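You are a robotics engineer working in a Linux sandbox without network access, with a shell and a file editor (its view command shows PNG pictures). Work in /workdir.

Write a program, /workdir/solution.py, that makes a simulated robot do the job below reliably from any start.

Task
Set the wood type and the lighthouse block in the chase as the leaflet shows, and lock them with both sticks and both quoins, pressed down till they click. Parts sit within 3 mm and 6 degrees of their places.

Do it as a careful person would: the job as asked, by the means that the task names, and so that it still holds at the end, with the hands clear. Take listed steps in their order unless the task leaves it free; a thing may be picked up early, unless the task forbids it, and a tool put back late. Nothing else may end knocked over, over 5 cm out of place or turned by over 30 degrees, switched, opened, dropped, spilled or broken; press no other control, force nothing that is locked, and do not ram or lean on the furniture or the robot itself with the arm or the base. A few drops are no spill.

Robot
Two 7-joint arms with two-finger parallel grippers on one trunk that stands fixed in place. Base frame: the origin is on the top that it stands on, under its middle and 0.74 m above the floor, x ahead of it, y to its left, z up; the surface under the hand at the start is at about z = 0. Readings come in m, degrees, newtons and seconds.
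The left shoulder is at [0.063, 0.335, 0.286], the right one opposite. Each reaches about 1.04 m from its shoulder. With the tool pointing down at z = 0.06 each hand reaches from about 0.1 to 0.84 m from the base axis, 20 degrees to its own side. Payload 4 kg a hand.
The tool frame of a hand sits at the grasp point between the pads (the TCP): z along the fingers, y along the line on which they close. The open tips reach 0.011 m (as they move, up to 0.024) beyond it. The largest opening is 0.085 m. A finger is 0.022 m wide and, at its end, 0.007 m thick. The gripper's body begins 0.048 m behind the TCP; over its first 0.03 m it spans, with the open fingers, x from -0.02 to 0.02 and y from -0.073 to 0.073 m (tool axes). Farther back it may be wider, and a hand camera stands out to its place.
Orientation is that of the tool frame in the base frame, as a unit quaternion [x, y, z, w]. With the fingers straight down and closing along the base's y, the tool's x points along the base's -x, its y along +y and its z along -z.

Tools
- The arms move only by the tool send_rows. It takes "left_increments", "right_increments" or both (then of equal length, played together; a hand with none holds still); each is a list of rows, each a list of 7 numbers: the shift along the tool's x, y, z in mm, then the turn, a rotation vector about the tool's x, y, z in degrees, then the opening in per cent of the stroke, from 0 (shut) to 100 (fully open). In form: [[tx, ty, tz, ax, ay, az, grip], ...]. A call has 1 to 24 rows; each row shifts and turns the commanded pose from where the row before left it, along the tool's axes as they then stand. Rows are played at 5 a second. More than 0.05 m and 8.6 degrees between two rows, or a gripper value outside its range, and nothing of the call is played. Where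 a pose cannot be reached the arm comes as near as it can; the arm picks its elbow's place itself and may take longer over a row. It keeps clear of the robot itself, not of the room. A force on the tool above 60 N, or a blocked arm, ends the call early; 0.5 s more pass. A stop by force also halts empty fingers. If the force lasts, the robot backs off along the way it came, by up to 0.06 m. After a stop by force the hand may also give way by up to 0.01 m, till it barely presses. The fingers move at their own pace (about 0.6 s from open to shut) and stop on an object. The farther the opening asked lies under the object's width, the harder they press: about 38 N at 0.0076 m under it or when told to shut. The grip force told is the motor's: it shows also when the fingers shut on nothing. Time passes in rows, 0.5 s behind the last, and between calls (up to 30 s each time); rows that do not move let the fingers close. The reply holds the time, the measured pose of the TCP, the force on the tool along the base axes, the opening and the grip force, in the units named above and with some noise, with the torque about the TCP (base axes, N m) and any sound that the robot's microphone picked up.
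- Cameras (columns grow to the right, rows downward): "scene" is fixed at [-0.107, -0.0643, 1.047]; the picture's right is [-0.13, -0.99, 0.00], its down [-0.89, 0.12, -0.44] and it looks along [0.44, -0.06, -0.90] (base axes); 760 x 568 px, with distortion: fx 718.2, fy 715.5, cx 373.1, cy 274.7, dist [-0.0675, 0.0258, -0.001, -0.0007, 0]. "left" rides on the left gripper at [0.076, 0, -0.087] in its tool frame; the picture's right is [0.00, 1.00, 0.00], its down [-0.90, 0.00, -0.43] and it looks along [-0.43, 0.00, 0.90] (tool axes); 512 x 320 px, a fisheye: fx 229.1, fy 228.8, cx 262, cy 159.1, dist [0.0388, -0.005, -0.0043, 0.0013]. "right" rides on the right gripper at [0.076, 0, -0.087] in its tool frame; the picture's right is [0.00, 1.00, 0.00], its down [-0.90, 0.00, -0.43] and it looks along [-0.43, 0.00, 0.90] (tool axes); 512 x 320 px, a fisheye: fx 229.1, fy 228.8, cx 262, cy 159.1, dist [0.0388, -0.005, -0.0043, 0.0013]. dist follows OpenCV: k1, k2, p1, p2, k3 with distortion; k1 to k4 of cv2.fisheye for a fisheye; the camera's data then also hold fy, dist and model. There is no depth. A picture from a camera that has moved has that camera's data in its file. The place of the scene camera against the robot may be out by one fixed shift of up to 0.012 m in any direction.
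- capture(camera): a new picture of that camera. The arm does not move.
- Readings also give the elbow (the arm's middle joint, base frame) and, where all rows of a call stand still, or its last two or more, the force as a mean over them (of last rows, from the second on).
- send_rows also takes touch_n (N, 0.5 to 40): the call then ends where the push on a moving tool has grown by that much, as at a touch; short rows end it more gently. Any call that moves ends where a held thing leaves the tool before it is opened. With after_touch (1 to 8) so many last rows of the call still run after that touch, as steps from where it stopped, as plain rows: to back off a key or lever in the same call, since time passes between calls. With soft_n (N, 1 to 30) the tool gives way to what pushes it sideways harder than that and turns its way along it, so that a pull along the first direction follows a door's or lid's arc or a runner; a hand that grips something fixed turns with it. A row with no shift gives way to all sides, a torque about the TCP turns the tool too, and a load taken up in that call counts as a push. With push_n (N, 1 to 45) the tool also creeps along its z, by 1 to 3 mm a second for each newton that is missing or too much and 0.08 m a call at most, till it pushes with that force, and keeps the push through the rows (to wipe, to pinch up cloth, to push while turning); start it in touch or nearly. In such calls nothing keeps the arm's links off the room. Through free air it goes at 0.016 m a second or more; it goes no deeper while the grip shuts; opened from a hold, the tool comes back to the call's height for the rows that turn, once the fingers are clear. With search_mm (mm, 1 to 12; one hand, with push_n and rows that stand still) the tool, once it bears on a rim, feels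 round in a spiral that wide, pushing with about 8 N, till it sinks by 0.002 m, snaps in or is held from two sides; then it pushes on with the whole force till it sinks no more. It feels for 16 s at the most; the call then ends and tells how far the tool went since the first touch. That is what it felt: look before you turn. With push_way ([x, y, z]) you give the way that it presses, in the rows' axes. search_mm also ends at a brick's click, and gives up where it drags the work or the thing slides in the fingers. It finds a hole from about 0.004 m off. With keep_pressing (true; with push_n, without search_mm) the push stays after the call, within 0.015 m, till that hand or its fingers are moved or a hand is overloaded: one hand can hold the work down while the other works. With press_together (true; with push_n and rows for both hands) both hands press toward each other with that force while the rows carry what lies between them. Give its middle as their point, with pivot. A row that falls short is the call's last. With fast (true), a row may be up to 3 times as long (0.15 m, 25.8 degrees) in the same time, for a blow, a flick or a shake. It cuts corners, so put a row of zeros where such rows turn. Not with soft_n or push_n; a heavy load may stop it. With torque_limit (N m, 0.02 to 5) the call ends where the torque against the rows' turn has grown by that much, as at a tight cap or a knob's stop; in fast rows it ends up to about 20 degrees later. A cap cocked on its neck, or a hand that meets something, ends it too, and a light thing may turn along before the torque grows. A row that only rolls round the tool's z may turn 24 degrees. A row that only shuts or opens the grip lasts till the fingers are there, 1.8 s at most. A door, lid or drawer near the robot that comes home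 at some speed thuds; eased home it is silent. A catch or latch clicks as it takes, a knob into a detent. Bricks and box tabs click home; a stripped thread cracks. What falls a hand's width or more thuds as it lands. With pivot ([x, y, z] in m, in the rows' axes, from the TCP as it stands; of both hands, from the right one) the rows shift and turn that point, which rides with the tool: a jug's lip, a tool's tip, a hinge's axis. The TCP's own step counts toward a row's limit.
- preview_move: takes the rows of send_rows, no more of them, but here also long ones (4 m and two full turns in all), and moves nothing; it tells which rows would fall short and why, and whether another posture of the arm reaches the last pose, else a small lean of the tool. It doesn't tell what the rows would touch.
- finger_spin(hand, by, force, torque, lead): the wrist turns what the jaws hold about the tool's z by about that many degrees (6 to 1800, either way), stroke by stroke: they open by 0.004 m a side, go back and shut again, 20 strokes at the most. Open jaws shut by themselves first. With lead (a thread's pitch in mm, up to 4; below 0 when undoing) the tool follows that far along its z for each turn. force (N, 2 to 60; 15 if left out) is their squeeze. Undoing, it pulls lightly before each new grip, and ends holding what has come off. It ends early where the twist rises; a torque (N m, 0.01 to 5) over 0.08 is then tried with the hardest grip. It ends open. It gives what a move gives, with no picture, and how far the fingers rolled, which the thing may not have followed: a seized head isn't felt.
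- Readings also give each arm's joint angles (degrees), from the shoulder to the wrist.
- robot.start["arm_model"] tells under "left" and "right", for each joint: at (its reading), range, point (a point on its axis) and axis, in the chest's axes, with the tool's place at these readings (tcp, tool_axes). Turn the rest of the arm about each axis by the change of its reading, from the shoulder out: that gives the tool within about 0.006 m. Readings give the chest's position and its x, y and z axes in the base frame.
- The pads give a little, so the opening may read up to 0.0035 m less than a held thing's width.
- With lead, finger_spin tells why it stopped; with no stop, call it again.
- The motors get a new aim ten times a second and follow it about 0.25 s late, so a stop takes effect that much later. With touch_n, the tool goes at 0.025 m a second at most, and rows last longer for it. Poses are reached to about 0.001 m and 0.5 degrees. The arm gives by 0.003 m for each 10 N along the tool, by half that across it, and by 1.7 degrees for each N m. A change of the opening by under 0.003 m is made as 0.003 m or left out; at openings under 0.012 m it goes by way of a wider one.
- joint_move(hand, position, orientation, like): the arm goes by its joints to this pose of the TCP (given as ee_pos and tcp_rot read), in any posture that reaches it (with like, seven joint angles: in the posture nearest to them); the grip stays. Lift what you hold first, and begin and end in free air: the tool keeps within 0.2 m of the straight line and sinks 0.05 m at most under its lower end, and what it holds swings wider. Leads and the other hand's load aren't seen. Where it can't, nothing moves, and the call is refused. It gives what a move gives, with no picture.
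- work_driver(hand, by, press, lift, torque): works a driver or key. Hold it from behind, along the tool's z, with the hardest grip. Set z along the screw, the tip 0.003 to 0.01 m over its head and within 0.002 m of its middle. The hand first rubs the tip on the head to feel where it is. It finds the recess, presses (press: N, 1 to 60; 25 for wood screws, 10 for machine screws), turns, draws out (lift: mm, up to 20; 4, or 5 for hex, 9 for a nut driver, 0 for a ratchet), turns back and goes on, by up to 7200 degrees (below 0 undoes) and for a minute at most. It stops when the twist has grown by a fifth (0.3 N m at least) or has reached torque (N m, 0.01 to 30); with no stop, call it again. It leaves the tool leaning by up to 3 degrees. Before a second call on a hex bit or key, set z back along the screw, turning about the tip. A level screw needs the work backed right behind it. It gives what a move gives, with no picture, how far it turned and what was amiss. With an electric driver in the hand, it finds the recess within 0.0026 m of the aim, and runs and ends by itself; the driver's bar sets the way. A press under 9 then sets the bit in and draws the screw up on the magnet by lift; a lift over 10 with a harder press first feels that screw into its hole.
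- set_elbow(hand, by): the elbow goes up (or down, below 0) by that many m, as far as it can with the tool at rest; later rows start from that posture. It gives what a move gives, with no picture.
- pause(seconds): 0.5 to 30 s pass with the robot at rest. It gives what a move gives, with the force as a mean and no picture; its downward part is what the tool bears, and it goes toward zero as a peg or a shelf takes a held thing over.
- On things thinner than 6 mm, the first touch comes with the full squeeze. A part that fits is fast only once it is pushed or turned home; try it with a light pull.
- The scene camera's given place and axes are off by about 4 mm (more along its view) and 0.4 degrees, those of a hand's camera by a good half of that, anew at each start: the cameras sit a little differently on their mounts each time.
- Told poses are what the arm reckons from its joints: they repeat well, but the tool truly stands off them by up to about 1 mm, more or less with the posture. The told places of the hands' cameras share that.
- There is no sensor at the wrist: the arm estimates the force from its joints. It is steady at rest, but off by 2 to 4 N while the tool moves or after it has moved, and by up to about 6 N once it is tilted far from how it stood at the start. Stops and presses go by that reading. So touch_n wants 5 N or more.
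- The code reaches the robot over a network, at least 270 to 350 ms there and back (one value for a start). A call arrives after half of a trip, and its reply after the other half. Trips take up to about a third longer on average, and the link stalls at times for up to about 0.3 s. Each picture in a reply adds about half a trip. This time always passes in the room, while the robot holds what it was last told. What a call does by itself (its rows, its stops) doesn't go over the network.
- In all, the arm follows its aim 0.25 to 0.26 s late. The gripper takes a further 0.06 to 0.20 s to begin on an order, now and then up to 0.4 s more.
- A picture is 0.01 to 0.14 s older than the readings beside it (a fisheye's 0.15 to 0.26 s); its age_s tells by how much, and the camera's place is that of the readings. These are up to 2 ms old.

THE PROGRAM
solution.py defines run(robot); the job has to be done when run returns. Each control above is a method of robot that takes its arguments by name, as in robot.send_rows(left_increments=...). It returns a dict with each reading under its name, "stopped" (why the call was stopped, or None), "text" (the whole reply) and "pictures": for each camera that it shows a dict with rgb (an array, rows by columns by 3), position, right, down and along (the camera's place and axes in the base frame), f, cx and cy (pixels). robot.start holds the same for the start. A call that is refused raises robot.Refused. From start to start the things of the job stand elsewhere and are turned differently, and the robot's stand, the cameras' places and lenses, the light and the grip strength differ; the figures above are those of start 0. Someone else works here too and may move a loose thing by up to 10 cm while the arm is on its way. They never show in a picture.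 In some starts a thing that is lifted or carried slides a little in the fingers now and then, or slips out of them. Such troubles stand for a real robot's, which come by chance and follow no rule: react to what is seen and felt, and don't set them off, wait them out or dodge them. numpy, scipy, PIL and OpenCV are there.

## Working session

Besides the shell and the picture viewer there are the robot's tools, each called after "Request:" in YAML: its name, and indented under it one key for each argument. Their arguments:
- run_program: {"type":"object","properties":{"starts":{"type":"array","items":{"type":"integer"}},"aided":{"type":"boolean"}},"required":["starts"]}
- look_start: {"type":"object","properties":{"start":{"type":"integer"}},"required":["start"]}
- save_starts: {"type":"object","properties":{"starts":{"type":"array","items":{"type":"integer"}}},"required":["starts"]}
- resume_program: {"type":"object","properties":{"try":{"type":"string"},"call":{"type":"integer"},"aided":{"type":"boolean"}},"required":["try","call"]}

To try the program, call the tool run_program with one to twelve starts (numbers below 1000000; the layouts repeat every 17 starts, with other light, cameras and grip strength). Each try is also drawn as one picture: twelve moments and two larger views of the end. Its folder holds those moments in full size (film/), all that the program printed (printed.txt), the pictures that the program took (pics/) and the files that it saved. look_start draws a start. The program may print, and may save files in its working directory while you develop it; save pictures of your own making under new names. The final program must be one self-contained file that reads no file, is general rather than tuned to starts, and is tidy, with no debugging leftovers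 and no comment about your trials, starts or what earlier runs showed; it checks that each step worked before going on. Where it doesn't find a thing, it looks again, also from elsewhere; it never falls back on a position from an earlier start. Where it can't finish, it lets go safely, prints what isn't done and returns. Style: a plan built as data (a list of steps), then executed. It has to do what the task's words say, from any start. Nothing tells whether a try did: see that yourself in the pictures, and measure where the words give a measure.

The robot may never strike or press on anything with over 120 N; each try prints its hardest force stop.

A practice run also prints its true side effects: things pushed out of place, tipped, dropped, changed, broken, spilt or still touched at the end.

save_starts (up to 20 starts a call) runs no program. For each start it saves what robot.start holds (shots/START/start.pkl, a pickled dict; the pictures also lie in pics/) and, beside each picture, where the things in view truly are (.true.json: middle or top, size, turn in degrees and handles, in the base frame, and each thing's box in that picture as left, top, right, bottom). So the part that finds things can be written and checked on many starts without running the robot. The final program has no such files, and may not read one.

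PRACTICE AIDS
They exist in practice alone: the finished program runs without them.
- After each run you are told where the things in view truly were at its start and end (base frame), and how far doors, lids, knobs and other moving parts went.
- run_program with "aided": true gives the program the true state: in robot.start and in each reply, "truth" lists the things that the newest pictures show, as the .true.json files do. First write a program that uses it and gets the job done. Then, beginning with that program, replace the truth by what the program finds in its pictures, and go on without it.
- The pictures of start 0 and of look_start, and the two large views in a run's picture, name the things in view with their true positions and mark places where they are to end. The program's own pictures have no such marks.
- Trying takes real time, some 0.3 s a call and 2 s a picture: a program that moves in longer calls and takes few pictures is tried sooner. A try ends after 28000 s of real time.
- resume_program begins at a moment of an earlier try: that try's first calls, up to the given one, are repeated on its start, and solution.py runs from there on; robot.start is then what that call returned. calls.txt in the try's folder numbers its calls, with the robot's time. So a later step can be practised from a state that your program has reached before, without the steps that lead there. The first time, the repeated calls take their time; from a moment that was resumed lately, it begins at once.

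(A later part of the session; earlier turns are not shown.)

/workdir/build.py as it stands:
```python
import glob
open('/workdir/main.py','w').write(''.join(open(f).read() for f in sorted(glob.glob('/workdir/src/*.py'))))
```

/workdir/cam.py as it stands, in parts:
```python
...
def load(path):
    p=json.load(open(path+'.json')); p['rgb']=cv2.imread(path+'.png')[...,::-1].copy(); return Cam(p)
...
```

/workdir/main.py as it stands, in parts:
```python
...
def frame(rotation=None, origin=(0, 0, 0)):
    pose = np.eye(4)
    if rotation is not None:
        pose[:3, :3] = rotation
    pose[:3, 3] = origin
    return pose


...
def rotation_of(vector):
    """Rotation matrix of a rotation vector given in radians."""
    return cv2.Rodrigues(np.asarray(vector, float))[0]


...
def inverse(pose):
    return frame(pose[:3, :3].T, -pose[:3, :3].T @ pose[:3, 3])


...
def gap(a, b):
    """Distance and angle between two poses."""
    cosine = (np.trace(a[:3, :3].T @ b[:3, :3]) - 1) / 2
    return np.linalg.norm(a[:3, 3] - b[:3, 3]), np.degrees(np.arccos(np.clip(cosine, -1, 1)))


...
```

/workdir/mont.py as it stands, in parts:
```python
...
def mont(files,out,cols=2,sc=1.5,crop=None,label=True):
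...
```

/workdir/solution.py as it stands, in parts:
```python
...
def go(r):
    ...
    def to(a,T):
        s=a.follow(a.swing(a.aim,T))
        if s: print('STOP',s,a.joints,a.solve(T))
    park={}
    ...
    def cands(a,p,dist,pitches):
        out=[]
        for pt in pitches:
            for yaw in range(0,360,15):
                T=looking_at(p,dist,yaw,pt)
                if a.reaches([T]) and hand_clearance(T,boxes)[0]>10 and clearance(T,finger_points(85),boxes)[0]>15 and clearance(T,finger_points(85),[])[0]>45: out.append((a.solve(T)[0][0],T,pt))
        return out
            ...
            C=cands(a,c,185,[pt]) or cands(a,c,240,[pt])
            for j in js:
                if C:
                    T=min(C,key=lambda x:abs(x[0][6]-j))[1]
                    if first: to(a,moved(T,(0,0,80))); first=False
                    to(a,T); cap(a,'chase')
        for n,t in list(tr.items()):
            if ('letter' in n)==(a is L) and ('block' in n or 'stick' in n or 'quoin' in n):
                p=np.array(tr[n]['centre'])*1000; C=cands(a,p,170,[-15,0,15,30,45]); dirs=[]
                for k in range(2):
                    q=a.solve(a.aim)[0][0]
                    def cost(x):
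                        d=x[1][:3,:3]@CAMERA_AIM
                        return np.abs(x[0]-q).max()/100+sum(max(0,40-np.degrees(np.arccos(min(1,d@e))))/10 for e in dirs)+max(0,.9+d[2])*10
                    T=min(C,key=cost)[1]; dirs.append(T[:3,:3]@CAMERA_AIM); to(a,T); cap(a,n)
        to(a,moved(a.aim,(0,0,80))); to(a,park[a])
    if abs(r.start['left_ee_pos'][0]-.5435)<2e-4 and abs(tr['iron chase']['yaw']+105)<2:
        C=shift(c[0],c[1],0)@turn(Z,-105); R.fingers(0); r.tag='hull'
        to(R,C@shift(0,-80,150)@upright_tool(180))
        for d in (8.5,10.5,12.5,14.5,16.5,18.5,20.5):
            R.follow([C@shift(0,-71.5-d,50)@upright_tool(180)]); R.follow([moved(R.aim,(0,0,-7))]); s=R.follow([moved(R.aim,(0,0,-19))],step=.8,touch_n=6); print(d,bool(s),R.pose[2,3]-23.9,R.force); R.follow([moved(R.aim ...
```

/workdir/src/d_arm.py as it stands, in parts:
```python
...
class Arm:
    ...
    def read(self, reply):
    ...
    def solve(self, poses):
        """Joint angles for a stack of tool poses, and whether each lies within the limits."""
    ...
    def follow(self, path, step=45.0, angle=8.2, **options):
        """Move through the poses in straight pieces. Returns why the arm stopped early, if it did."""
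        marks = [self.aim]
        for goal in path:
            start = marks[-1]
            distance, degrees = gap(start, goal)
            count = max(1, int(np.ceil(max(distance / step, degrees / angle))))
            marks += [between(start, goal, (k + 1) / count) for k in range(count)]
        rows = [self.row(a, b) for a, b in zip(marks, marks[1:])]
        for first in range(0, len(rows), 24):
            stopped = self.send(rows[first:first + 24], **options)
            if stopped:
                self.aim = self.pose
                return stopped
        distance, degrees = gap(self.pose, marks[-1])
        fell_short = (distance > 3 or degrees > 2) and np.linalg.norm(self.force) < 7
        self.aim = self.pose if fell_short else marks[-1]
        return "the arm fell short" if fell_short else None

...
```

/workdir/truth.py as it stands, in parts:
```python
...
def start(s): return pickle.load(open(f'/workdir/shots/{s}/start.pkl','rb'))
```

Request:
run_program:
  starts: [0,5,7]
  aided: true

```text
start 0: the program ran to its end; ended at 301 s after 144 calls; force stops 0; side effects: none; picture: runs/005_start0/film.png
truly, at the start (base frame, m): iron chase middle [0.345, -0.117, 0.01], turned -105.0 degrees; letter w block middle [0.284, 0.27, 0.021], turned -59.0 degrees; letter o block middle [0.388, 0.138, 0.021], turned -91.0 degrees; letter l block middle [0.443, 0.176, 0.021], turned 26.0 degrees; letter e block middle [0.471, 0.269, 0.012], turned 67.0 degrees; letter d block middle [0.35, 0.288, 0.021], turned 153.0 degrees; letter i block middle [0.206, 0.164, 0.021], turned -169.0 degrees; letter t block middle [0.258, 0.127, 0.021], turned -75.0 degrees; lighthouse block middle [0.4, -0.338, 0.021], turned 90.0 degrees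; short stick middle [0.417, -0.507, 0.019], turned 118.0 degrees; long stick middle [0.286, -0.496, 0.019], turned -38.0 degrees; short quoin middle [0.43, -0.416, 0.016], turned -101.0 degrees; long quoin middle [0.297, -0.321, 0.016], turned -104.0 degrees; forme leaflet middle [0.588, -0.147, 0.133], turned -89.0 degrees; furniture board middle [0.34, -0.4, 0.005], turned -90.0 degrees; type board middle [0.322, 0.185, 0.005], turned -85.0 degrees
truly, at the end (base frame, m): iron chase middle [0.345, -0.117, 0.01], turned -105.0 degrees; letter w block middle [0.284, 0.27, 0.021], turned -59.0 degrees; letter o block middle [0.388, 0.138, 0.021], turned -91.0 degrees; letter l block middle [0.443, 0.176, 0.021], turned 26.0 degrees; letter e block middle [0.471, 0.269, 0.012], turned 67.0 degrees; letter d block middle [0.35, 0.288, 0.021], turned 153.0 degrees; letter i block middle [0.206, 0.164, 0.021], turned -169.0 degrees; letter t block middle [0.258, 0.127, 0.021], turned -75.0 degrees; lighthouse block middle [0.4, -0.338, 0.021], turned 90.0 degrees; short stick middle [0.417, -0.507, 0.019], turned 118.0 degrees; long stick middle [0.286, -0.496, 0.019], turned -38.0 degrees; long quoin middle [0.297, -0.321, 0.016], turned -104.0 degrees; type board middle [0.322, 0.185, 0.005], turned -85.0 degrees; blue t-shirt middle [0.331, 0.438, 0.032], its own corners (two of the hem, then the upper outer ends) [[0.335, 0.359, 0.001], [0.327, 0.431, 0.001], [0.429, 0.487, 0.001], [0.254, 0.383, 0.001]], the middle of its top edge [0.353, 0.522, 0.005], 21% lying open; furniture board middle [0.34, -0.4, 0.005], turned -90.0 degrees; forme leaflet middle [0.588, -0.147, 0.133], turned -89.0 degrees
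STOP the arm fell short [  61.5   44.3    4.1   79.6   -3.6   56.2 -146.1] (array([[  59.23,   44.52,    0.  ,   79.04,   -0.  ,   56.44, -149.23]]), array([ True]))
STOP the arm fell short [ 26.2 -17.2  45.6 111.6  12.2  80.7 106. ] (array([[-34.99,  -8.76,  -0.  , 110.16,   0.  ,  78.6 , 124.99]]), array([ True]))
8.5 True 14.299999999999997 [ 1.9  0.1 -1.2]
10.5 True 14.000000000000007 [ 1.6  1.  -0.5]
12.5 False 0.10000000000000142 [ 1.6  0.3 -0.7]
14.5 False 0.10000000000000142 [2.8 0.1 0. ]
16.5 False 3.552713678800501e-15 [ 1.8 -0.3  0.3]
18.5 False 3.552713678800501e-15 [ 2.   0.6 -1. ]
20.5 False -0.09999999999999787 [1.6 0.2 3. ]

start 5: the program crashed; ended at 133 s after 61 calls; force stops 0; side effects: none; picture: runs/005_start5/film.png
truly, at the start (base frame, m): iron chase middle [0.245, -0.197, 0.01], turned 12.0 degrees; letter w block middle [0.408, 0.152, 0.02], turned 37.0 degrees; letter o block middle [0.212, 0.249, 0.021], turned 121.0 degrees; letter l block middle [0.316, 0.208, 0.021], turned -95.0 degrees; letter e block middle [0.177, 0.059, 0.021], turned 145.0 degrees; letter d block middle [0.333, 0.159, 0.021], turned 2.0 degrees; letter i block middle [0.124, 0.239, 0.007], turned 153.0 degrees; letter t block middle [0.163, 0.172, 0.021], turned -116.0 degrees; lighthouse block middle [0.35, -0.388, 0.021], turned 90.0 degrees; short stick middle [0.142, -0.429, 0.007], turned -80.0 degrees; long stick middle [0.417, -0.472, 0.018], turned -27.0 degrees; short quoin middle [0.224, -0.506, 0.016], turned -21.0 degrees; long quoin middle [0.242, -0.362, 0.016], turned 128.0 degrees; forme leaflet middle [0.532, -0.165, 0.133], turned -90.0 degrees; furniture board middle [0.29, -0.45, 0.005], turned -90.0 degrees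; yellow cloth middle [0.277, -0.775, 0.021], its own corners [[0.219, -0.75, 0.001], [0.249, -0.86, 0.001], [0.308, -0.865, 0.001], [0.372, -0.663, 0.002]], 27% lying open
truly, at the end (base frame, m): iron chase middle [0.245, -0.197, 0.01], turned 12.0 degrees; letter w block middle [0.408, 0.152, 0.02], turned 37.0 degrees; letter o block middle [0.212, 0.249, 0.021], turned 121.0 degrees; letter l block middle [0.316, 0.208, 0.021], turned -95.0 degrees; letter e block middle [0.177, 0.059, 0.021], turned 145.0 degrees; letter d block middle [0.333, 0.159, 0.021], turned 2.0 degrees; letter i block middle [0.124, 0.239, 0.007], turned 153.0 degrees; letter t block middle [0.163, 0.172, 0.021], turned -116.0 degrees; lighthouse block middle [0.35, -0.388, 0.021], turned 90.0 degrees; short stick middle [0.142, -0.429, 0.007], turned -80.0 degrees; long stick middle [0.417, -0.472, 0.018], turned -27.0 degrees; short quoin middle [0.224, -0.506, 0.016], turned -21.0 degrees; long quoin middle [0.242, -0.362, 0.016], turned 128.0 degrees; type board middle [0.278, 0.145, 0.005], turned -88.0 degrees; blue t-shirt middle [0.281, 0.388, 0.032], its own corners (two of the hem, then the upper outer ends) [[0.285, 0.309, 0.001], [0.277, 0.381, 0.001], [0.379, 0.437, 0.001], [0.204, 0.333, 0.001]], the middle of its top edge [0.303, 0.472, 0.005], 21% lying open; furniture board middle [0.29, -0.45, 0.005], turned -90.0 degrees
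STOP the arm fell short [  74.4   42.7    3.6   66.6   -2.5   70.7 -145.4] (array([[  72.4 ,   43.05,    0.  ,   65.78,    0.  ,   71.18, -147.4 ]]), array([ True]))
STOP the arm fell short [  2.   14.6 -17.2 143.   -7.   35.7 -28. ] (array([[ 16.44,  14.14,   0.  , 142.94, -13.12,  36.51, -19.96]]), array([ True]))
Traceback (most recent call last):
  File "solution.py", line 6, in run
    try: go(r)
         ~~^^^
  File "solution.py", line 53, in go
    T=min(C,key=cost)[1]; dirs.append(T[:3,:3]@CAMERA_AIM); to(a,T); cap(a,n)
      ~~~^^^^^^^^^^^^
ValueError: min() iterable argument is empty

start 7: the program ran to its end; ended at 241 s after 111 calls; force stops 0; side effects: none; picture: runs/005_start7/film.png
truly, at the start (base frame, m): iron chase middle [0.283, -0.186, 0.01], turned -98.0 degrees; letter w block middle [0.244, 0.135, 0.021], turned -107.0 degrees; letter o block middle [0.368, 0.15, 0.021], turned -103.0 degrees; letter l block middle [0.162, 0.148, 0.021], turned 109.0 degrees; letter e block middle [0.158, 0.203, 0.021], turned -161.0 degrees; letter d block middle [0.229, 0.006, 0.017], turned 104.0 degrees; letter i block middle [0.221, 0.228, 0.021], turned 122.0 degrees; letter t block middle [0.114, 0.04, 0.013], turned 1.0 degrees; lighthouse block middle [0.35, -0.388, 0.021], turned 90.0 degrees; short stick middle [0.364, -0.497, 0.019], turned -116.0 degrees; long stick middle [0.207, -0.517, 0.019], turned 108.0 degrees; short quoin middle [0.43, -0.511, 0.007], turned -177.0 degrees; long quoin middle [0.251, -0.341, 0.016], turned 173.0 degrees; forme leaflet middle [0.545, -0.176, 0.133], turned -89.0 degrees; furniture board middle [0.29, -0.45, 0.005], turned -90.0 degrees; yellow cloth middle [0.277, -0.775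, 0.021], its own corners [[0.219, -0.75, 0.001], [0.249, -0.86, 0.001], [0.308, -0.865, 0.001], [0.372, -0.662, 0.002]], 27% lying open
truly, at the end (base frame, m): iron chase middle [0.283, -0.186, 0.01], turned -98.0 degrees; letter w block middle [0.244, 0.135, 0.021], turned -107.0 degrees; letter o block middle [0.368, 0.15, 0.021], turned -103.0 degrees; letter l block middle [0.162, 0.148, 0.021], turned 109.0 degrees; letter e block middle [0.158, 0.203, 0.021], turned -161.0 degrees; letter d block middle [0.229, 0.006, 0.017], turned 104.0 degrees; letter i block middle [0.221, 0.228, 0.021], turned 122.0 degrees; letter t block middle [0.114, 0.04, 0.013], turned 1.0 degrees; lighthouse block middle [0.35, -0.388, 0.021], turned 90.0 degrees; short stick middle [0.364, -0.497, 0.019], turned -116.0 degrees; long stick middle [0.207, -0.517, 0.019], turned 108.0 degrees; short quoin middle [0.43, -0.511, 0.007], turned -177.0 degrees; long quoin middle [0.251, -0.341, 0.016], turned 173.0 degrees; blue t-shirt middle [0.281, 0.388, 0.032], its own corners (two of the hem, then the upper outer ends) [[0.285, 0.309, 0.001], [0.277, 0.381, 0.001], [0.379, 0.437, 0.001], [0.204, 0.333, 0.001]], the middle of its top edge [0.303, 0.472, 0.005], 21% lying open; furniture board middle [0.29, -0.45, 0.005], turned -90.0 degrees; yellow cloth middle [0.277, -0.775, 0.021], its own corners [[0.219, -0.75, 0.001], [0.249, -0.86, 0.001], [0.308, -0.865, 0.001], [0.372, -0.662, 0.002]], 27% lying open
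```

```bash
cd /workdir; for R in $(ls -d runs/* | tail -3); do echo $R; cut -c1-300 $R/printed.txt; done
```

```text
runs/005_start0
STOP the arm fell short [  61.5   44.3    4.1   79.6   -3.6   56.2 -146.1] (array([[  59.23,   44.52,    0.  ,   79.04,   -0.  ,   56.44, -149.23]]), array([ True]))
STOP the arm fell short [ 26.2 -17.2  45.6 111.6  12.2  80.7 106. ] (array([[-34.99,  -8.76,  -0.  , 110.16,   0.  ,  78.6 , 124.99]]), array([ True]))
8.5 True 14.299999999999997 [ 1.9  0.1 -1.2]
10.5 True 14.000000000000007 [ 1.6  1.  -0.5]
12.5 False 0.10000000000000142 [ 1.6  0.3 -0.7]
14.5 False 0.10000000000000142 [2.8 0.1 0. ]
16.5 False 3.552713678800501e-15 [ 1.8 -0.3  0.3]
18.5 False 3.552713678800501e-15 [ 2.   0.6 -1. ]
20.5 False -0.09999999999999787 [1.6 0.2 3. ]
runs/005_start5
STOP the arm fell short [  74.4   42.7    3.6   66.6   -2.5   70.7 -145.4] (array([[  72.4 ,   43.05,    0.  ,   65.78,    0.  ,   71.18, -147.4 ]]), array([ True]))
STOP the arm fell short [  2.   14.6 -17.2 143.   -7.   35.7 -28. ] (array([[ 16.44,  14.14,   0.  , 142.94, -13.12,  36.51, -19.96]]), array([ True]))
Traceback (most recent call last):
  File "solution.py", line 6, in run
    try: go(r)
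         ~~^^^
  File "solution.py", line 53, in go
    T=min(C,key=cost)[1]; dirs.append(T[:3,:3]@CAMERA_AIM); to(a,T); cap(a,n)
      ~~~^^^^^^^^^^^^
ValueError: min() iterable argument is empty
runs/005_start7
```

```bash
cd /workdir; cat > ds.py <<'E'
import pickle, numpy as np
def caps(run):
    L=pickle.load(open(f'/workdir/runs/{run}/log.pkl','rb')); out=[]; last=L[0][2]; truth={}
    for n,k,r in L:
        for t in r.get('truth',[]) or []: truth.setdefault(t['name'],t)
        if n=='capture': out.append(dict(tag=r['tag'],side=k['camera'],pic=r['pictures'][k['camera']],reading=last,truth=r.get('truth')))
        elif 'left_ee_pos' in r: last=r
    return out,truth,L[0][2]
E
python3 - <<'E'
from ds import *; import mont
c,t,s=caps('005_start7')
mont.mont([x['pic']['rgb'][...,::-1] for x in c if x['tag']=='survey']+[x['pic']['rgb'][...,::-1] for x in c if x['tag']=='chase'][:5],'v/a.png',3,1)
from main import *
np.set_printoptions(precision=2,suppress=True,linewidth=150)
L=pickle.load(open('runs/005_start0/log.pkl','rb'))
def P(r,h): return frame(Rotation.from_quat(r[h+'_tcp_rot']).as_matrix(),np.array(r[h+'_ee_pos'])*1000)
last=L[0][2]; out=[]
for n,k,r in L[1:]:
    for h in('left','right'):
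        if h+'_increments' in k:
            T=P(last,h)
            for w in k[h+'_increments']: T=T@frame(rotation_of(np.radians(w[3:6])),w[:3])
            g=gap(T,P(r,h))
            if g[0]>1.8 or g[1]>.8: print(h,len(k[h+'_increments']),np.array(g),r['t']-last['t'],r['stopped'],np.array(k[h+'_increments'][-1]))
    if 'left_ee_pos' in r: last=r
E
```

```text
left 3 [1.83 0.16] 2.6000000000000014 None [ 38.23   5.64   9.34  -0.01   0.26   0.   100.  ]
left 21 [3.07 0.44] 6.200000000000003 None [-24.78  33.82 -12.93  -1.35  -0.78  -0.63 100.  ]
left 4 [2.27 0.36] 3.0 None [-34.33  20.42   0.68  -0.    -0.     7.5  100.  ]
right 24 [1.88 0.39] 6.400000000000006 None [ -9.42 -10.05   4.73  -0.    -0.     5.74 100.  ]
right 11 [1.93 0.25] 4.199999999999989 None [  3.33 -25.29  -5.27   3.99  -4.46   2.97 100.  ]
right 24 [2.06 0.55] 5.699999999999989 None [-10.09  -7.64   5.14  -0.    -0.     5.57   0.  ]
right 24 [12.61  0.  ] 3.3000000000000114 stopped in row 13 (right hand): the force on the tool changed by as much as was asked; the commanded pose now lies on the row's line, as far along as the tool got [-0.   -0.    0.79  0.    0.    0.    0.  ]
right 24 [13.84  0.11] 2.8999999999999773 stopped in row 10 (right hand): the force on the tool changed by as much as was asked; the commanded pose now lies on the row's line, as far along as the tool got [0.   0.   0.79 0.   0.   0.   0.  ]
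```

View /workdir/v/a.png

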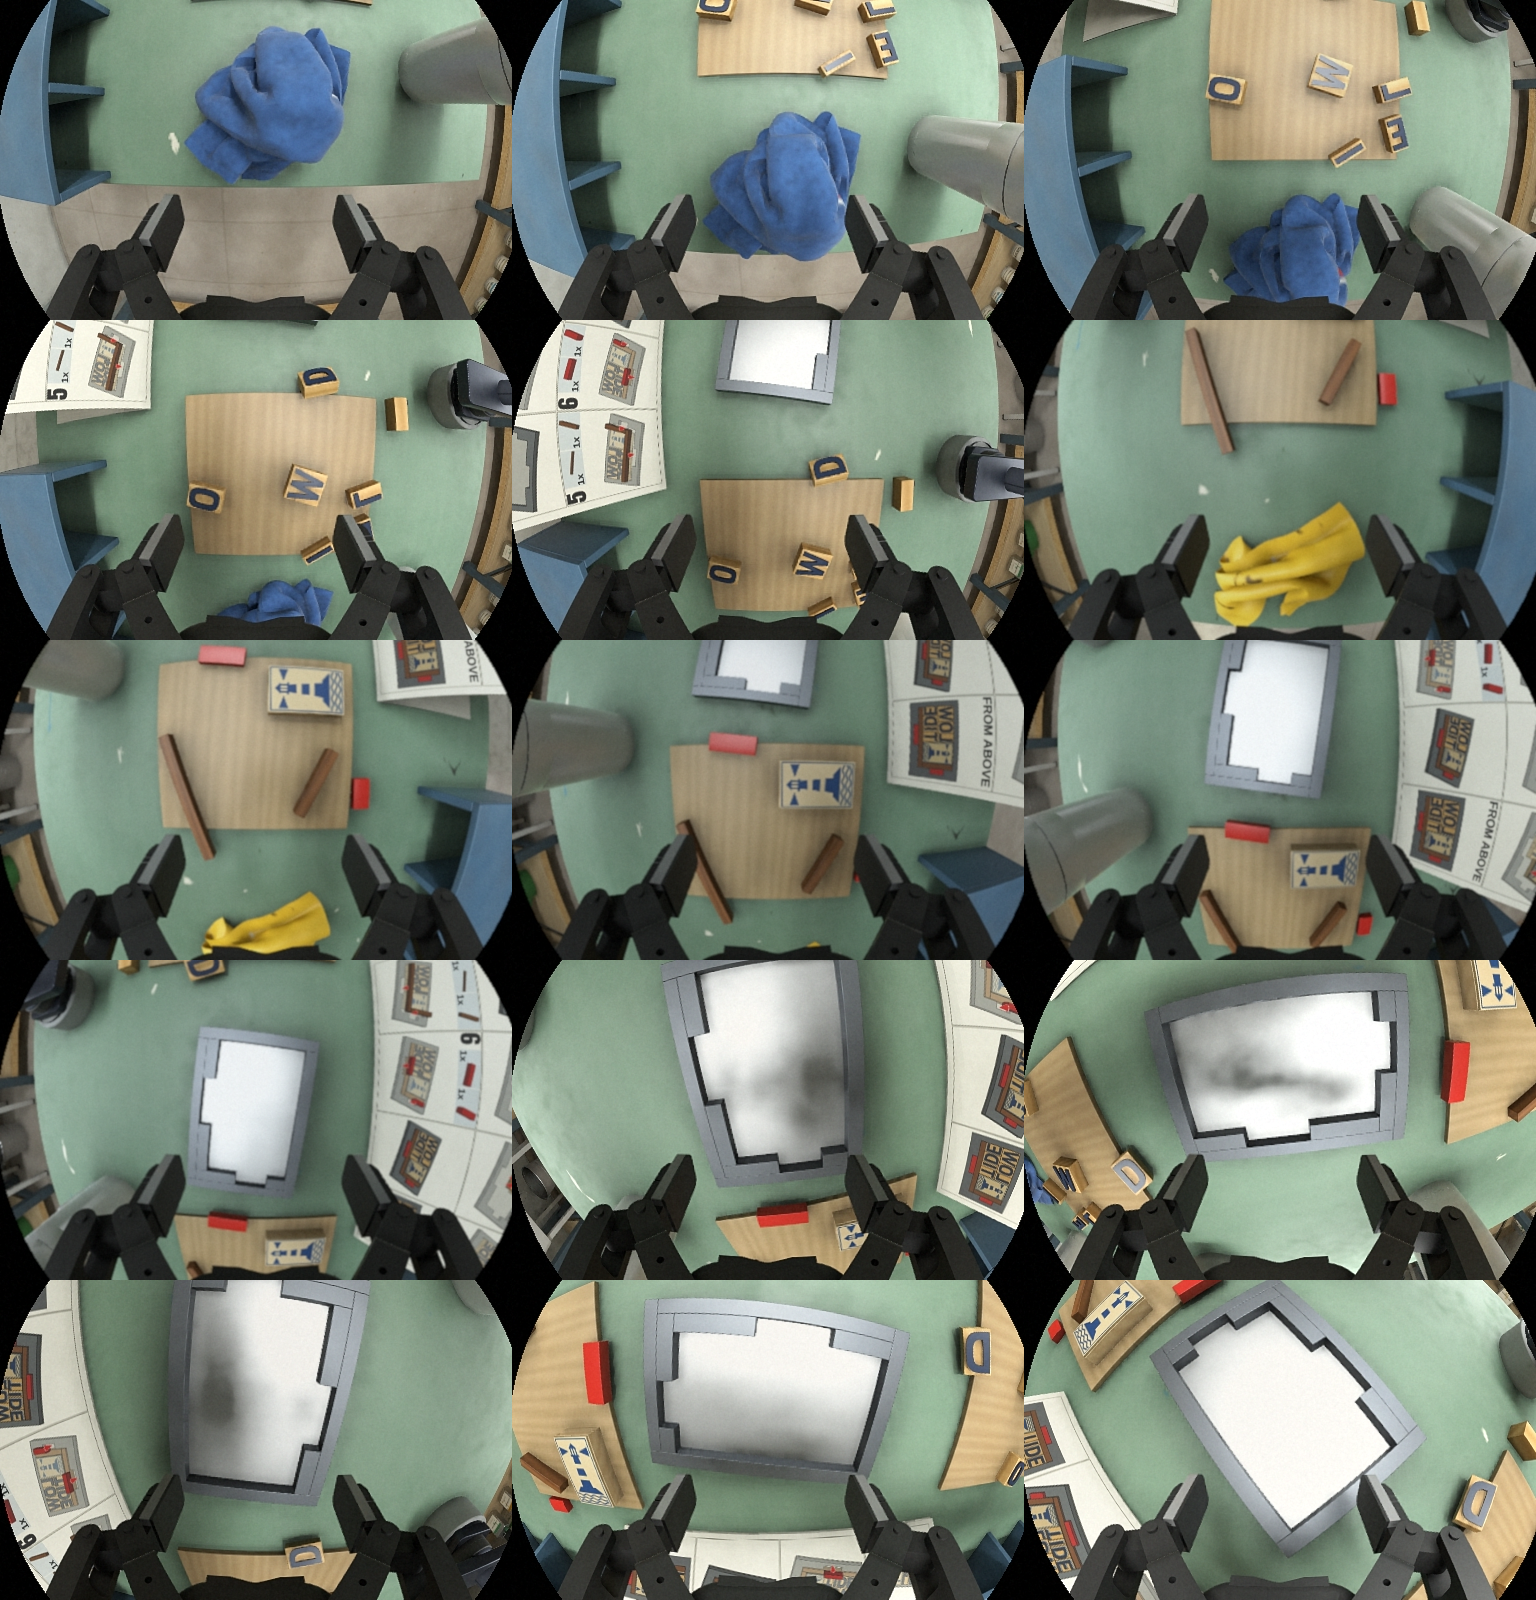

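```bash
cd /workdir; sed -i 's/fell_short = (distance > 3 or degrees > 2)/fell_short = (distance > 6 or degrees > 3)/' src/d_arm.py; python3 build.py
python3 - <<'E'
s=open('solution.py').read()
s=s.replace("C=cands(a,p,170,[-15,0,15,30,45]); dirs=[]","C=cands(a,p,170,[-15,0,15,30,45]); dirs=[]\n                if len(C)<4: C+=cands(a,p,230,[-15,0,15,30,45,60])+cands(a,p,300,[0,30,60])")
s=s.replace("if s: print('STOP',s,a.joints,a.solve(T))","if s: print('STOP',s[:30])")
s=s[:s.index("    if abs(r.start['left_ee_pos']")]
open('solution.py','w').write(s)
E
```

```text
(no output)
```

Request:
run_program:
  starts: [18,20,21,26,29,32,33]
  aided: true

```text
start 18: the program ran to its end; ended at 222 s after 112 calls; force stops 0; side effects: none; picture: runs/006_start18/film.png
truly, at the start (base frame, m): iron chase middle [0.296, -0.147, 0.01], turned 14.0 degrees; letter w block middle [0.191, 0.127, 0.019], turned 35.0 degrees; letter o block middle [0.308, 0.296, 0.021], turned 124.0 degrees; letter l block middle [0.402, 0.189, 0.021], turned -123.0 degrees; letter e block middle [0.226, 0.279, 0.021], turned -135.0 degrees; letter d block middle [0.297, 0.169, 0.021], turned -20.0 degrees; letter i block middle [0.385, 0.265, 0.021], turned -109.0 degrees; letter t block middle [0.2, 0.208, 0.021], turned -51.0 degrees; lighthouse block middle [0.416, -0.322, 0.021], turned 7.0 degrees; short stick middle [0.225, -0.327, 0.019], turned -112.0 degrees; long stick middle [0.205, -0.414, 0.018], turned 10.0 degrees; short quoin middle [0.381, -0.465, 0.016], turned 166.0 degrees; long quoin middle [0.289, -0.318, 0.016], turned 135.0 degrees; forme leaflet middle [0.596, -0.212, 0.133], turned -95.0 degrees; type board middle [0.317, 0.188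, 0.005], turned -85.0 degrees; furniture board middle [0.34, -0.4, 0.005], turned -90.0 degrees
truly, at the end (base frame, m): iron chase middle [0.296, -0.147, 0.01], turned 14.0 degrees; letter w block middle [0.191, 0.127, 0.019], turned 35.0 degrees; letter o block middle [0.308, 0.296, 0.021], turned 124.0 degrees; letter l block middle [0.402, 0.189, 0.021], turned -123.0 degrees; letter e block middle [0.226, 0.279, 0.021], turned -135.0 degrees; letter d block middle [0.363, 0.147, 0.021], turned -19.0 degrees; letter i block middle [0.385, 0.265, 0.021], turned -109.0 degrees; letter t block middle [0.2, 0.208, 0.021], turned -51.0 degrees; lighthouse block middle [0.416, -0.322, 0.021], turned 7.0 degrees; short stick middle [0.225, -0.327, 0.019], turned -112.0 degrees; long stick middle [0.205, -0.414, 0.018], turned 10.0 degrees; short quoin middle [0.381, -0.465, 0.016], turned 166.0 degrees; long quoin middle [0.289, -0.318, 0.016], turned 135.0 degrees; blue t-shirt middle [0.331, 0.438, 0.032], its own corners (two of the hem, then the upper outer ends) [[0.335, 0.359, 0.001], [0.327, 0.431, 0.001], [0.429, 0.487, 0.001], [0.254, 0.383, 0.001]], the middle of its top edge [0.353, 0.522, 0.005], 21% lying open; furniture board middle [0.34, -0.4, 0.005], turned -90.0 degrees; yellow cloth middle [0.327, -0.725, 0.021], its own corners [[0.269, -0.7, 0.001], [0.299, -0.81, 0.001], [0.358, -0.815, 0.001], [0.422, -0.613, 0.002]], 27% lying open

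start 20: the program ran to its end; ended at 232 s after 111 calls; force stops 0; side effects: none; picture: runs/006_start20/film.png
truly, at the start (base frame, m): iron chase middle [0.291, -0.076, 0.01], turned -173.0 degrees; letter w block middle [0.417, 0.202, 0.021], turned 65.0 degrees; letter o block middle [0.27, 0.394, 0.017], turned 63.0 degrees; letter l block middle [0.342, 0.374, 0.021], turned 79.0 degrees; letter e block middle [0.232, 0.309, 0.021], turned 135.0 degrees; letter d block middle [0.426, 0.392, 0.018], turned -133.0 degrees; letter i block middle [0.248, 0.163, 0.021], turned -69.0 degrees; letter t block middle [0.208, 0.243, 0.021], turned -168.0 degrees; lighthouse block middle [0.4, -0.238, 0.021], turned 90.0 degrees; short stick middle [0.487, -0.394, 0.007], turned -104.0 degrees; long stick middle [0.238, -0.221, 0.019], turned 165.0 degrees; short quoin middle [0.297, -0.418, 0.013], turned -90.0 degrees; long quoin middle [0.316, -0.339, 0.016], turned -67.0 degrees; forme leaflet middle [0.595, 0.004, 0.133], turned -93.0 degrees; furniture board middle [0.34, -0.3, 0.005], turned -90.0 degrees; type board middle [0.312, 0.268, 0.005], turned -89.0 degrees
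truly, at the end (base frame, m): iron chase middle [0.291, -0.076, 0.01], turned -173.0 degrees; letter o block middle [0.27, 0.394, 0.017], turned 63.0 degrees; letter l block middle [0.342, 0.374, 0.021], turned 79.0 degrees; letter e block middle [0.232, 0.309, 0.021], turned 135.0 degrees; letter d block middle [0.426, 0.392, 0.018], turned -133.0 degrees; letter i block middle [0.248, 0.163, 0.021], turned -69.0 degrees; letter t block middle [0.208, 0.243, 0.021], turned -168.0 degrees; lighthouse block middle [0.4, -0.238, 0.021], turned 90.0 degrees; short stick middle [0.487, -0.394, 0.007], turned -104.0 degrees; long stick middle [0.238, -0.221, 0.019], turned 165.0 degrees; short quoin middle [0.297, -0.418, 0.013], turned -90.0 degrees; long quoin middle [0.316, -0.339, 0.016], turned -67.0 degrees; blue t-shirt middle [0.331, 0.538, 0.032], its own corners (two of the hem, then the upper outer ends) [[0.335, 0.459, 0.001], [0.327, 0.531, 0.001], [0.429, 0.587, 0.001], [0.254, 0.483, 0.001]], the middle of its top edge [0.353, 0.622, 0.005], 21% lying open; yellow cloth middle [0.327, -0.625, 0.021], its own corners [[0.269, -0.6, 0.001], [0.299, -0.71, 0.001], [0.358, -0.715, 0.001], [0.422, -0.513, 0.002]], 27% lying open; furniture board middle [0.34, -0.3, 0.005], turned -90.0 degrees; type board middle [0.312, 0.268, 0.005], turned -89.0 degrees

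start 21: the program ran to its end; ended at 231 s after 111 calls; force stops 0; side effects: none; picture: runs/006_start21/film.png
truly, at the start (base frame, m): iron chase middle [0.258, -0.075, 0.01], turned 150.0 degrees; letter w block middle [0.132, 0.262, 0.018], turned -78.0 degrees; letter o block middle [0.192, 0.135, 0.021], turned -126.0 degrees; letter l block middle [0.328, 0.183, 0.021], turned 31.0 degrees; letter e block middle [0.249, 0.212, 0.021], turned 8.0 degrees; letter d block middle [0.214, 0.283, 0.021], turned -30.0 degrees; letter i block middle [0.39, 0.22, 0.021], turned 170.0 degrees; letter t block middle [0.213, 0.364, 0.013], turned -139.0 degrees; lighthouse block middle [0.309, -0.276, 0.021], turned -21.0 degrees; short stick middle [0.354, -0.403, 0.019], turned -93.0 degrees; long stick middle [0.163, -0.342, 0.019], turned -108.0 degrees; short quoin middle [0.302, -0.446, 0.016], turned 77.0 degrees; long quoin middle [0.221, -0.355, 0.016], turned -71.0 degrees; forme leaflet middle [0.54, -0.04, 0.133], turned -94.0 degrees; furniture board middle [0.271, -0.354, 0.005], turned -93.0 degrees; yellow cloth middle [0.277, -0.675, 0.021], its own corners [[0.219, -0.65, 0.001], [0.249, -0.76, 0.001], [0.308, -0.765, 0.001], [0.372, -0.563, 0.002]], 27% lying open
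truly, at the end (base frame, m): iron chase middle [0.258, -0.075, 0.01], turned 150.0 degrees; letter w block middle [0.132, 0.262, 0.018], turned -78.0 degrees; letter o block middle [0.192, 0.135, 0.021], turned -126.0 degrees; letter l block middle [0.328, 0.183, 0.021], turned 31.0 degrees; letter e block middle [0.249, 0.212, 0.021], turned 8.0 degrees; letter d block middle [0.214, 0.283, 0.021], turned -30.0 degrees; letter i block middle [0.39, 0.22, 0.021], turned 170.0 degrees; letter t block middle [0.213, 0.364, 0.013], turned -139.0 degrees; lighthouse block middle [0.309, -0.276, 0.021], turned -21.0 degrees; short stick middle [0.354, -0.403, 0.019], turned -93.0 degrees; long stick middle [0.163, -0.342, 0.019], turned -108.0 degrees; short quoin middle [0.302, -0.446, 0.016], turned 77.0 degrees; long quoin middle [0.221, -0.355, 0.016], turned -71.0 degrees; blue t-shirt middle [0.281, 0.488, 0.032], its own corners (two of the hem, then the upper outer ends) [[0.285, 0.409, 0.001], [0.277, 0.481, 0.001], [0.379, 0.537, 0.001], [0.204, 0.433, 0.001]], the middle of its top edge [0.303, 0.572, 0.005], 21% lying open; furniture board middle [0.271, -0.354, 0.005], turned -93.0 degrees; yellow cloth middle [0.277, -0.675, 0.021], its own corners [[0.219, -0.65, 0.001], [0.249, -0.76, 0.001], [0.308, -0.765, 0.001], [0.372, -0.563, 0.002]], 27% lying open
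STOP the arm fell short

start 26: the program ran to its end; ended at 273 s after 117 calls; force stops 0; side effects: none; picture: runs/006_start26/film.png
truly, at the start (base frame, m): iron chase middle [0.253, -0.095, 0.01], turned -102.0 degrees; letter w block middle [0.276, 0.206, 0.021], turned -7.0 degrees; letter o block middle [0.256, 0.32, 0.021], turned 21.0 degrees; letter l block middle [0.234, 0.131, 0.021], turned -16.0 degrees; letter e block middle [0.133, 0.111, 0.015], turned -161.0 degrees; letter d block middle [0.403, 0.322, 0.019], turned 133.0 degrees; letter i block middle [0.334, 0.244, 0.021], turned 6.0 degrees; letter t block middle [0.196, 0.329, 0.021], turned 67.0 degrees; lighthouse block middle [0.363, -0.293, 0.021], turned 0.0 degrees; short stick middle [0.42, -0.377, 0.018], turned 167.0 degrees; long stick middle [0.2, -0.35, 0.019], turned -90.0 degrees; short quoin middle [0.282, -0.442, 0.016], turned 129.0 degrees; long quoin middle [0.28, -0.379, 0.016], turned 30.0 degrees; forme leaflet middle [0.559, -0.104, 0.133], turned -98.0 degrees; furniture board middle [0.29, -0.35, 0.005], turned -90.0 degrees; yellow cloth middle [0.277, -0.675, 0.021], its own corners [[0.219, -0.65, 0.001], [0.249, -0.76, 0.001], [0.308, -0.765, 0.001], [0.372, -0.563, 0.002]], 27% lying open
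truly, at the end (base frame, m): iron chase middle [0.253, -0.095, 0.01], turned -102.0 degrees; letter w block middle [0.276, 0.206, 0.021], turned -7.0 degrees; letter o block middle [0.256, 0.32, 0.021], turned 21.0 degrees; letter l block middle [0.234, 0.131, 0.021], turned -16.0 degrees; letter e block middle [0.133, 0.111, 0.015], turned -161.0 degrees; letter d block middle [0.403, 0.322, 0.019], turned 133.0 degrees; letter i block middle [0.334, 0.244, 0.021], turned 6.0 degrees; letter t block middle [0.196, 0.329, 0.021], turned 67.0 degrees; lighthouse block middle [0.363, -0.293, 0.021], turned 0.0 degrees; short stick middle [0.42, -0.377, 0.018], turned 167.0 degrees; long stick middle [0.2, -0.35, 0.019], turned -90.0 degrees; short quoin middle [0.282, -0.442, 0.016], turned 129.0 degrees; long quoin middle [0.28, -0.379, 0.016], turned 30.0 degrees; blue t-shirt middle [0.281, 0.488, 0.032], its own corners (two of the hem, then the upper outer ends) [[0.285, 0.409, 0.001], [0.277, 0.481, 0.001], [0.379, 0.537, 0.001], [0.204, 0.433, 0.001]], the middle of its top edge [0.303, 0.572, 0.005], 21% lying open; furniture board middle [0.29, -0.35, 0.005], turned -90.0 degrees; yellow cloth middle [0.277, -0.675, 0.021], its own corners [[0.219, -0.65, 0.001], [0.249, -0.76, 0.001], [0.308, -0.765, 0.001], [0.372, -0.563, 0.002]], 27% lying open

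start 29: the program ran to its end; ended at 241 s after 111 calls; force stops 0; side effects: none; picture: runs/006_start29/film.png
truly, at the start (base frame, m): iron chase middle [0.265, -0.11, 0.01], turned -5.0 degrees; letter w block middle [0.279, 0.267, 0.021], turned 178.0 degrees; letter o block middle [0.247, 0.19, 0.021], turned -178.0 degrees; letter l block middle [0.217, 0.134, 0.021], turned -104.0 degrees; letter e block middle [0.172, 0.302, 0.021], turned 120.0 degrees; letter d block middle [0.383, 0.334, 0.021], turned 175.0 degrees; letter i block middle [0.389, 0.171, 0.021], turned -16.0 degrees; letter t block middle [0.131, 0.193, 0.016], turned 8.0 degrees; lighthouse block middle [0.358, -0.271, 0.021], turned -179.0 degrees; short stick middle [0.424, -0.478, 0.007], turned -128.0 degrees; long stick middle [0.206, -0.29, 0.019], turned 91.0 degrees; short quoin middle [0.371, -0.369, 0.016], turned 98.0 degrees; long quoin middle [0.256, -0.272, 0.016], turned 134.0 degrees; forme leaflet middle [0.562, -0.036, 0.133], turned -80.0 degrees; yellow cloth middle [0.277, -0.675, 0.021], its own corners [[0.219, -0.65, 0.001], [0.249, -0.76, 0.001], [0.308, -0.765, 0.001], [0.372, -0.563, 0.002]], 27% lying open; furniture board middle [0.29, -0.35, 0.005], turned -90.0 degrees
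truly, at the end (base frame, m): iron chase middle [0.265, -0.11, 0.01], turned -5.0 degrees; letter w block middle [0.279, 0.267, 0.021], turned 178.0 degrees; letter o block middle [0.247, 0.19, 0.021], turned -178.0 degrees; letter l block middle [0.217, 0.134, 0.021], turned -104.0 degrees; letter e block middle [0.172, 0.302, 0.021], turned 120.0 degrees; letter d block middle [0.383, 0.334, 0.021], turned 175.0 degrees; letter i block middle [0.389, 0.171, 0.021], turned -16.0 degrees; letter t block middle [0.131, 0.193, 0.016], turned 8.0 degrees; lighthouse block middle [0.358, -0.271, 0.021], turned -179.0 degrees; short stick middle [0.424, -0.478, 0.007], turned -128.0 degrees; long stick middle [0.206, -0.29, 0.019], turned 91.0 degrees; short quoin middle [0.371, -0.369, 0.016], turned 98.0 degrees; long quoin middle [0.256, -0.272, 0.016], turned 134.0 degrees; blue t-shirt middle [0.281, 0.488, 0.032], its own corners (two of the hem, then the upper outer ends) [[0.285, 0.409, 0.001], [0.277, 0.481, 0.001], [0.379, 0.537, 0.001], [0.204, 0.433, 0.001]], the middle of its top edge [0.303, 0.572, 0.005], 21% lying open; furniture board middle [0.29, -0.35, 0.005], turned -90.0 degrees; yellow cloth middle [0.277, -0.675, 0.021], its own corners [[0.219, -0.65, 0.001], [0.249, -0.76, 0.001], [0.308, -0.765, 0.001], [0.372, -0.563, 0.002]], 27% lying open

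start 32: the program ran to its end; ended at 229 s after 110 calls; force stops 0; side effects: none; picture: runs/006_start32/film.png
truly, at the start (base frame, m): iron chase middle [0.319, -0.189, 0.01], turned -129.0 degrees; letter w block middle [0.404, 0.236, 0.021], turned 72.0 degrees; letter o block middle [0.442, 0.082, 0.021], turned -61.0 degrees; letter l block middle [0.237, 0.242, 0.021], turned 145.0 degrees; letter e block middle [0.214, 0.001, 0.012], turned -98.0 degrees; letter d block middle [0.186, 0.133, 0.017], turned 55.0 degrees; letter i block middle [0.348, 0.151, 0.021], turned 130.0 degrees; letter t block middle [0.261, 0.152, 0.021], turned -166.0 degrees; lighthouse block middle [0.412, -0.407, 0.021], turned 130.0 degrees; short stick middle [0.443, -0.577, 0.007], turned 2.0 degrees; long stick middle [0.255, -0.523, 0.019], turned 62.0 degrees; short quoin middle [0.351, -0.573, 0.013], turned -73.0 degrees; long quoin middle [0.318, -0.359, 0.016], turned 83.0 degrees; furniture board middle [0.34, -0.45, 0.005], turned -90.0 degrees; forme leaflet middle [0.613, -0.18, 0.133], turned -86.0 degrees; yellow cloth middle [0.327, -0.775, 0.021], its own corners [[0.269, -0.75, 0.001], [0.299, -0.86, 0.001], [0.358, -0.865, 0.001], [0.422, -0.663, 0.002]], 27% lying open
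truly, at the end (base frame, m): iron chase middle [0.319, -0.189, 0.01], turned -129.0 degrees; letter w block middle [0.404, 0.236, 0.021], turned 72.0 degrees; letter o block middle [0.442, 0.082, 0.021], turned -61.0 degrees; letter l block middle [0.237, 0.242, 0.021], turned 145.0 degrees; letter e block middle [0.214, 0.001, 0.012], turned -98.0 degrees; letter d block middle [0.186, 0.133, 0.017], turned 55.0 degrees; letter i block middle [0.301, 0.126, 0.021], turned 128.0 degrees; letter t block middle [0.261, 0.152, 0.021], turned -166.0 degrees; lighthouse block middle [0.412, -0.407, 0.021], turned 130.0 degrees; short stick middle [0.443, -0.577, 0.007], turned 2.0 degrees; long stick middle [0.255, -0.523, 0.019], turned 62.0 degrees; short quoin middle [0.351, -0.573, 0.013], turned -73.0 degrees; long quoin middle [0.318, -0.359, 0.016], turned 83.0 degrees; blue t-shirt middle [0.331, 0.388, 0.032], its own corners (two of the hem, then the upper outer ends) [[0.335, 0.309, 0.001], [0.327, 0.381, 0.001], [0.429, 0.437, 0.001], [0.254, 0.333, 0.001]], the middle of its top edge [0.353, 0.472, 0.005], 21% lying open; furniture board middle [0.34, -0.45, 0.005], turned -90.0 degrees; yellow cloth middle [0.327, -0.775, 0.021], its own corners [[0.269, -0.75, 0.001], [0.299, -0.86, 0.001], [0.358, -0.865, 0.001], [0.422, -0.663, 0.002]], 27% lying open

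start 33: the program ran to its end; ended at 231 s after 110 calls; force stops 0; side effects: none; picture: runs/006_start33/film.png
truly, at the start (base frame, m): iron chase middle [0.236, -0.074, 0.01], turned -8.0 degrees; letter w block middle [0.387, 0.249, 0.021], turned 165.0 degrees; letter o block middle [0.207, 0.233, 0.021], turned -165.0 degrees; letter l block middle [0.342, 0.17, 0.021], turned -54.0 degrees; letter e block middle [0.155, 0.352, 0.016], turned -56.0 degrees; letter d block middle [0.265, 0.324, 0.021], turned 173.0 degrees; letter i block middle [0.227, 0.117, 0.021], turned 5.0 degrees; letter t block middle [0.153, 0.16, 0.021], turned 44.0 degrees; lighthouse block middle [0.303, -0.378, 0.021], turned -83.0 degrees; short stick middle [0.406, -0.378, 0.019], turned 136.0 degrees; long stick middle [0.202, -0.244, 0.018], turned -156.0 degrees; short quoin middle [0.271, -0.451, 0.016], turned 88.0 degrees; long quoin middle [0.354, -0.192, 0.007], turned 172.0 degrees; forme leaflet middle [0.555, -0.101, 0.133], turned -81.0 degrees; furniture board middle [0.286, -0.354, 0.005], turned -89.0 degrees
truly, at the end (base frame, m): iron chase middle [0.236, -0.074, 0.01], turned -8.0 degrees; letter w block middle [0.387, 0.249, 0.021], turned 165.0 degrees; letter o block middle [0.207, 0.233, 0.021], turned -165.0 degrees; letter l block middle [0.342, 0.17, 0.021], turned -54.0 degrees; letter e block middle [0.155, 0.352, 0.016], turned -56.0 degrees; letter d block middle [0.265, 0.324, 0.021], turned 173.0 degrees; letter i block middle [0.227, 0.117, 0.021], turned 5.0 degrees; letter t block middle [0.153, 0.16, 0.021], turned 44.0 degrees; lighthouse block middle [0.303, -0.378, 0.021], turned -83.0 degrees; short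 stick middle [0.406, -0.378, 0.019], turned 136.0 degrees; long stick middle [0.202, -0.244, 0.018], turned -156.0 degrees; short quoin middle [0.271, -0.451, 0.016], turned 88.0 degrees; long quoin middle [0.354, -0.192, 0.007], turned 172.0 degrees; blue t-shirt middle [0.281, 0.488, 0.032], its own corners (two of the hem, then the upper outer ends) [[0.285, 0.409, 0.001], [0.277, 0.481, 0.001], [0.379, 0.537, 0.001], [0.204, 0.433, 0.001]], the middle of its top edge [0.303, 0.572, 0.005], 21% lying open; furniture board middle [0.286, -0.354, 0.005], turned -89.0 degrees; yellow cloth middle [0.277, -0.675, 0.021], its own corners [[0.219, -0.65, 0.001], [0.249, -0.76, 0.001], [0.308, -0.765, 0.001], [0.372, -0.562, 0.002]], 27% lying open
```

```bash
cd /workdir
python3 - <<'E'
from ds import *; from main import *; import glob
np.set_printoptions(precision=3,suppress=True,linewidth=150)
for run in sorted(glob.glob('runs/00[56]*'))[:5]:
    c,t,s=caps(run[5:])
    for h in('left','right'):
        M=[]
        for x in c:
            if x['side']!=h: continue
            r=x['reading'];p=x['pic']; T=frame(Rotation.from_quat(r[h+'_tcp_rot']).as_matrix(),np.array(r[h+'_ee_pos'])*1000)
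            C=frame(np.array([p['right'],p['down'],p['along']]).T,p['position']*1000); M.append(inverse(T)@C)
        M=np.array(M); print(run,h,np.median(M,0)[:3,3],M.std(0)[:3,3],np.median(M,0)[:3,2],np.median(M,0)[:3,0],p['f'],p['cx'],p['cy'],p['dist'])
c,t,s=caps('005_start7')
im=[x for x in c if x['tag']=='chase'][3]['pic']['rgb']; m=im.astype(int).sum(2)<12
ys,xs=np.nonzero(m); p=c[0]['pic']; print(np.percentile(np.hypot(xs-p['cx'],ys-p['cy']),[0,1,5,10]),np.percentile(np.hypot(xs-256,ys-160),[0,1,5,10]))
E
```

```text
runs/005_start0 left [ 75.396  -0.367 -86.944] [0.56  0.732 0.297] [-0.431  0.     0.903] [-0.001  1.    -0.001] 229.1 262.0 159.1 [ 0.039 -0.005 -0.004  0.001]
runs/005_start0 right [ 75.519  -0.091 -87.862] [0.493 0.481 0.245] [-0.43   0.     0.903] [-0.001  1.    -0.001] 229.1 262.0 159.1 [ 0.039 -0.005 -0.004  0.001]
runs/005_start5 left [ 75.398  -0.162 -86.907] [0.766 0.603 0.43 ] [-0.43   0.     0.903] [-0.     1.    -0.001] 229.1 262.0 159.1 [ 0.039 -0.005 -0.004  0.001]
runs/005_start5 right [ 75.833  -0.075 -87.756] [0.569 0.299 0.122] [-0.43  -0.001  0.903] [-0.002  1.    -0.   ] 229.1 262.0 159.1 [ 0.039 -0.005 -0.004  0.001]
runs/005_start7 left [ 75.769   0.155 -86.763] [0.586 0.49  0.315] [-0.43   0.001  0.903] [0.002 1.    0.   ] 229.1 262.0 159.1 [ 0.039 -0.005 -0.004  0.001]
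runs/005_start7 right [ 75.581   0.034 -87.643] [0.483 0.366 0.435] [-0.43   0.001  0.903] [ 0.001  1.    -0.   ] 229.1 262.0 159.1 [ 0.039 -0.005 -0.004  0.001]
runs/006_start18 left [ 75.532   0.307 -86.908] [0.711 0.798 0.377] [-0.429  0.     0.903] [ 0.001  1.    -0.   ] 229.1 262.0 159.1 [ 0.039 -0.005 -0.004  0.001]
runs/006_start18 right [ 75.801  -0.113 -87.908] [0.667 0.514 0.334] [-0.43   0.     0.903] [0. 1. 0.] 229.1 262.0 159.1 [ 0.039 -0.005 -0.004  0.001]
runs/006_start20 left [ 75.298  -0.173 -86.732] [0.714 0.695 0.293] [-0.43  -0.     0.903] [0. 1. 0.] 229.1 262.0 159.1 [ 0.039 -0.005 -0.004  0.001]
runs/006_start20 right [ 75.881   0.16  -88.113] [0.626 0.523 0.358] [-0.43   0.     0.903] [0.001 1.    0.   ] 229.1 262.0 159.1 [ 0.039 -0.005 -0.004  0.001]
[182.376 266.166 267.075 267.942] [177.882 260.778 262.2   263.696]
```

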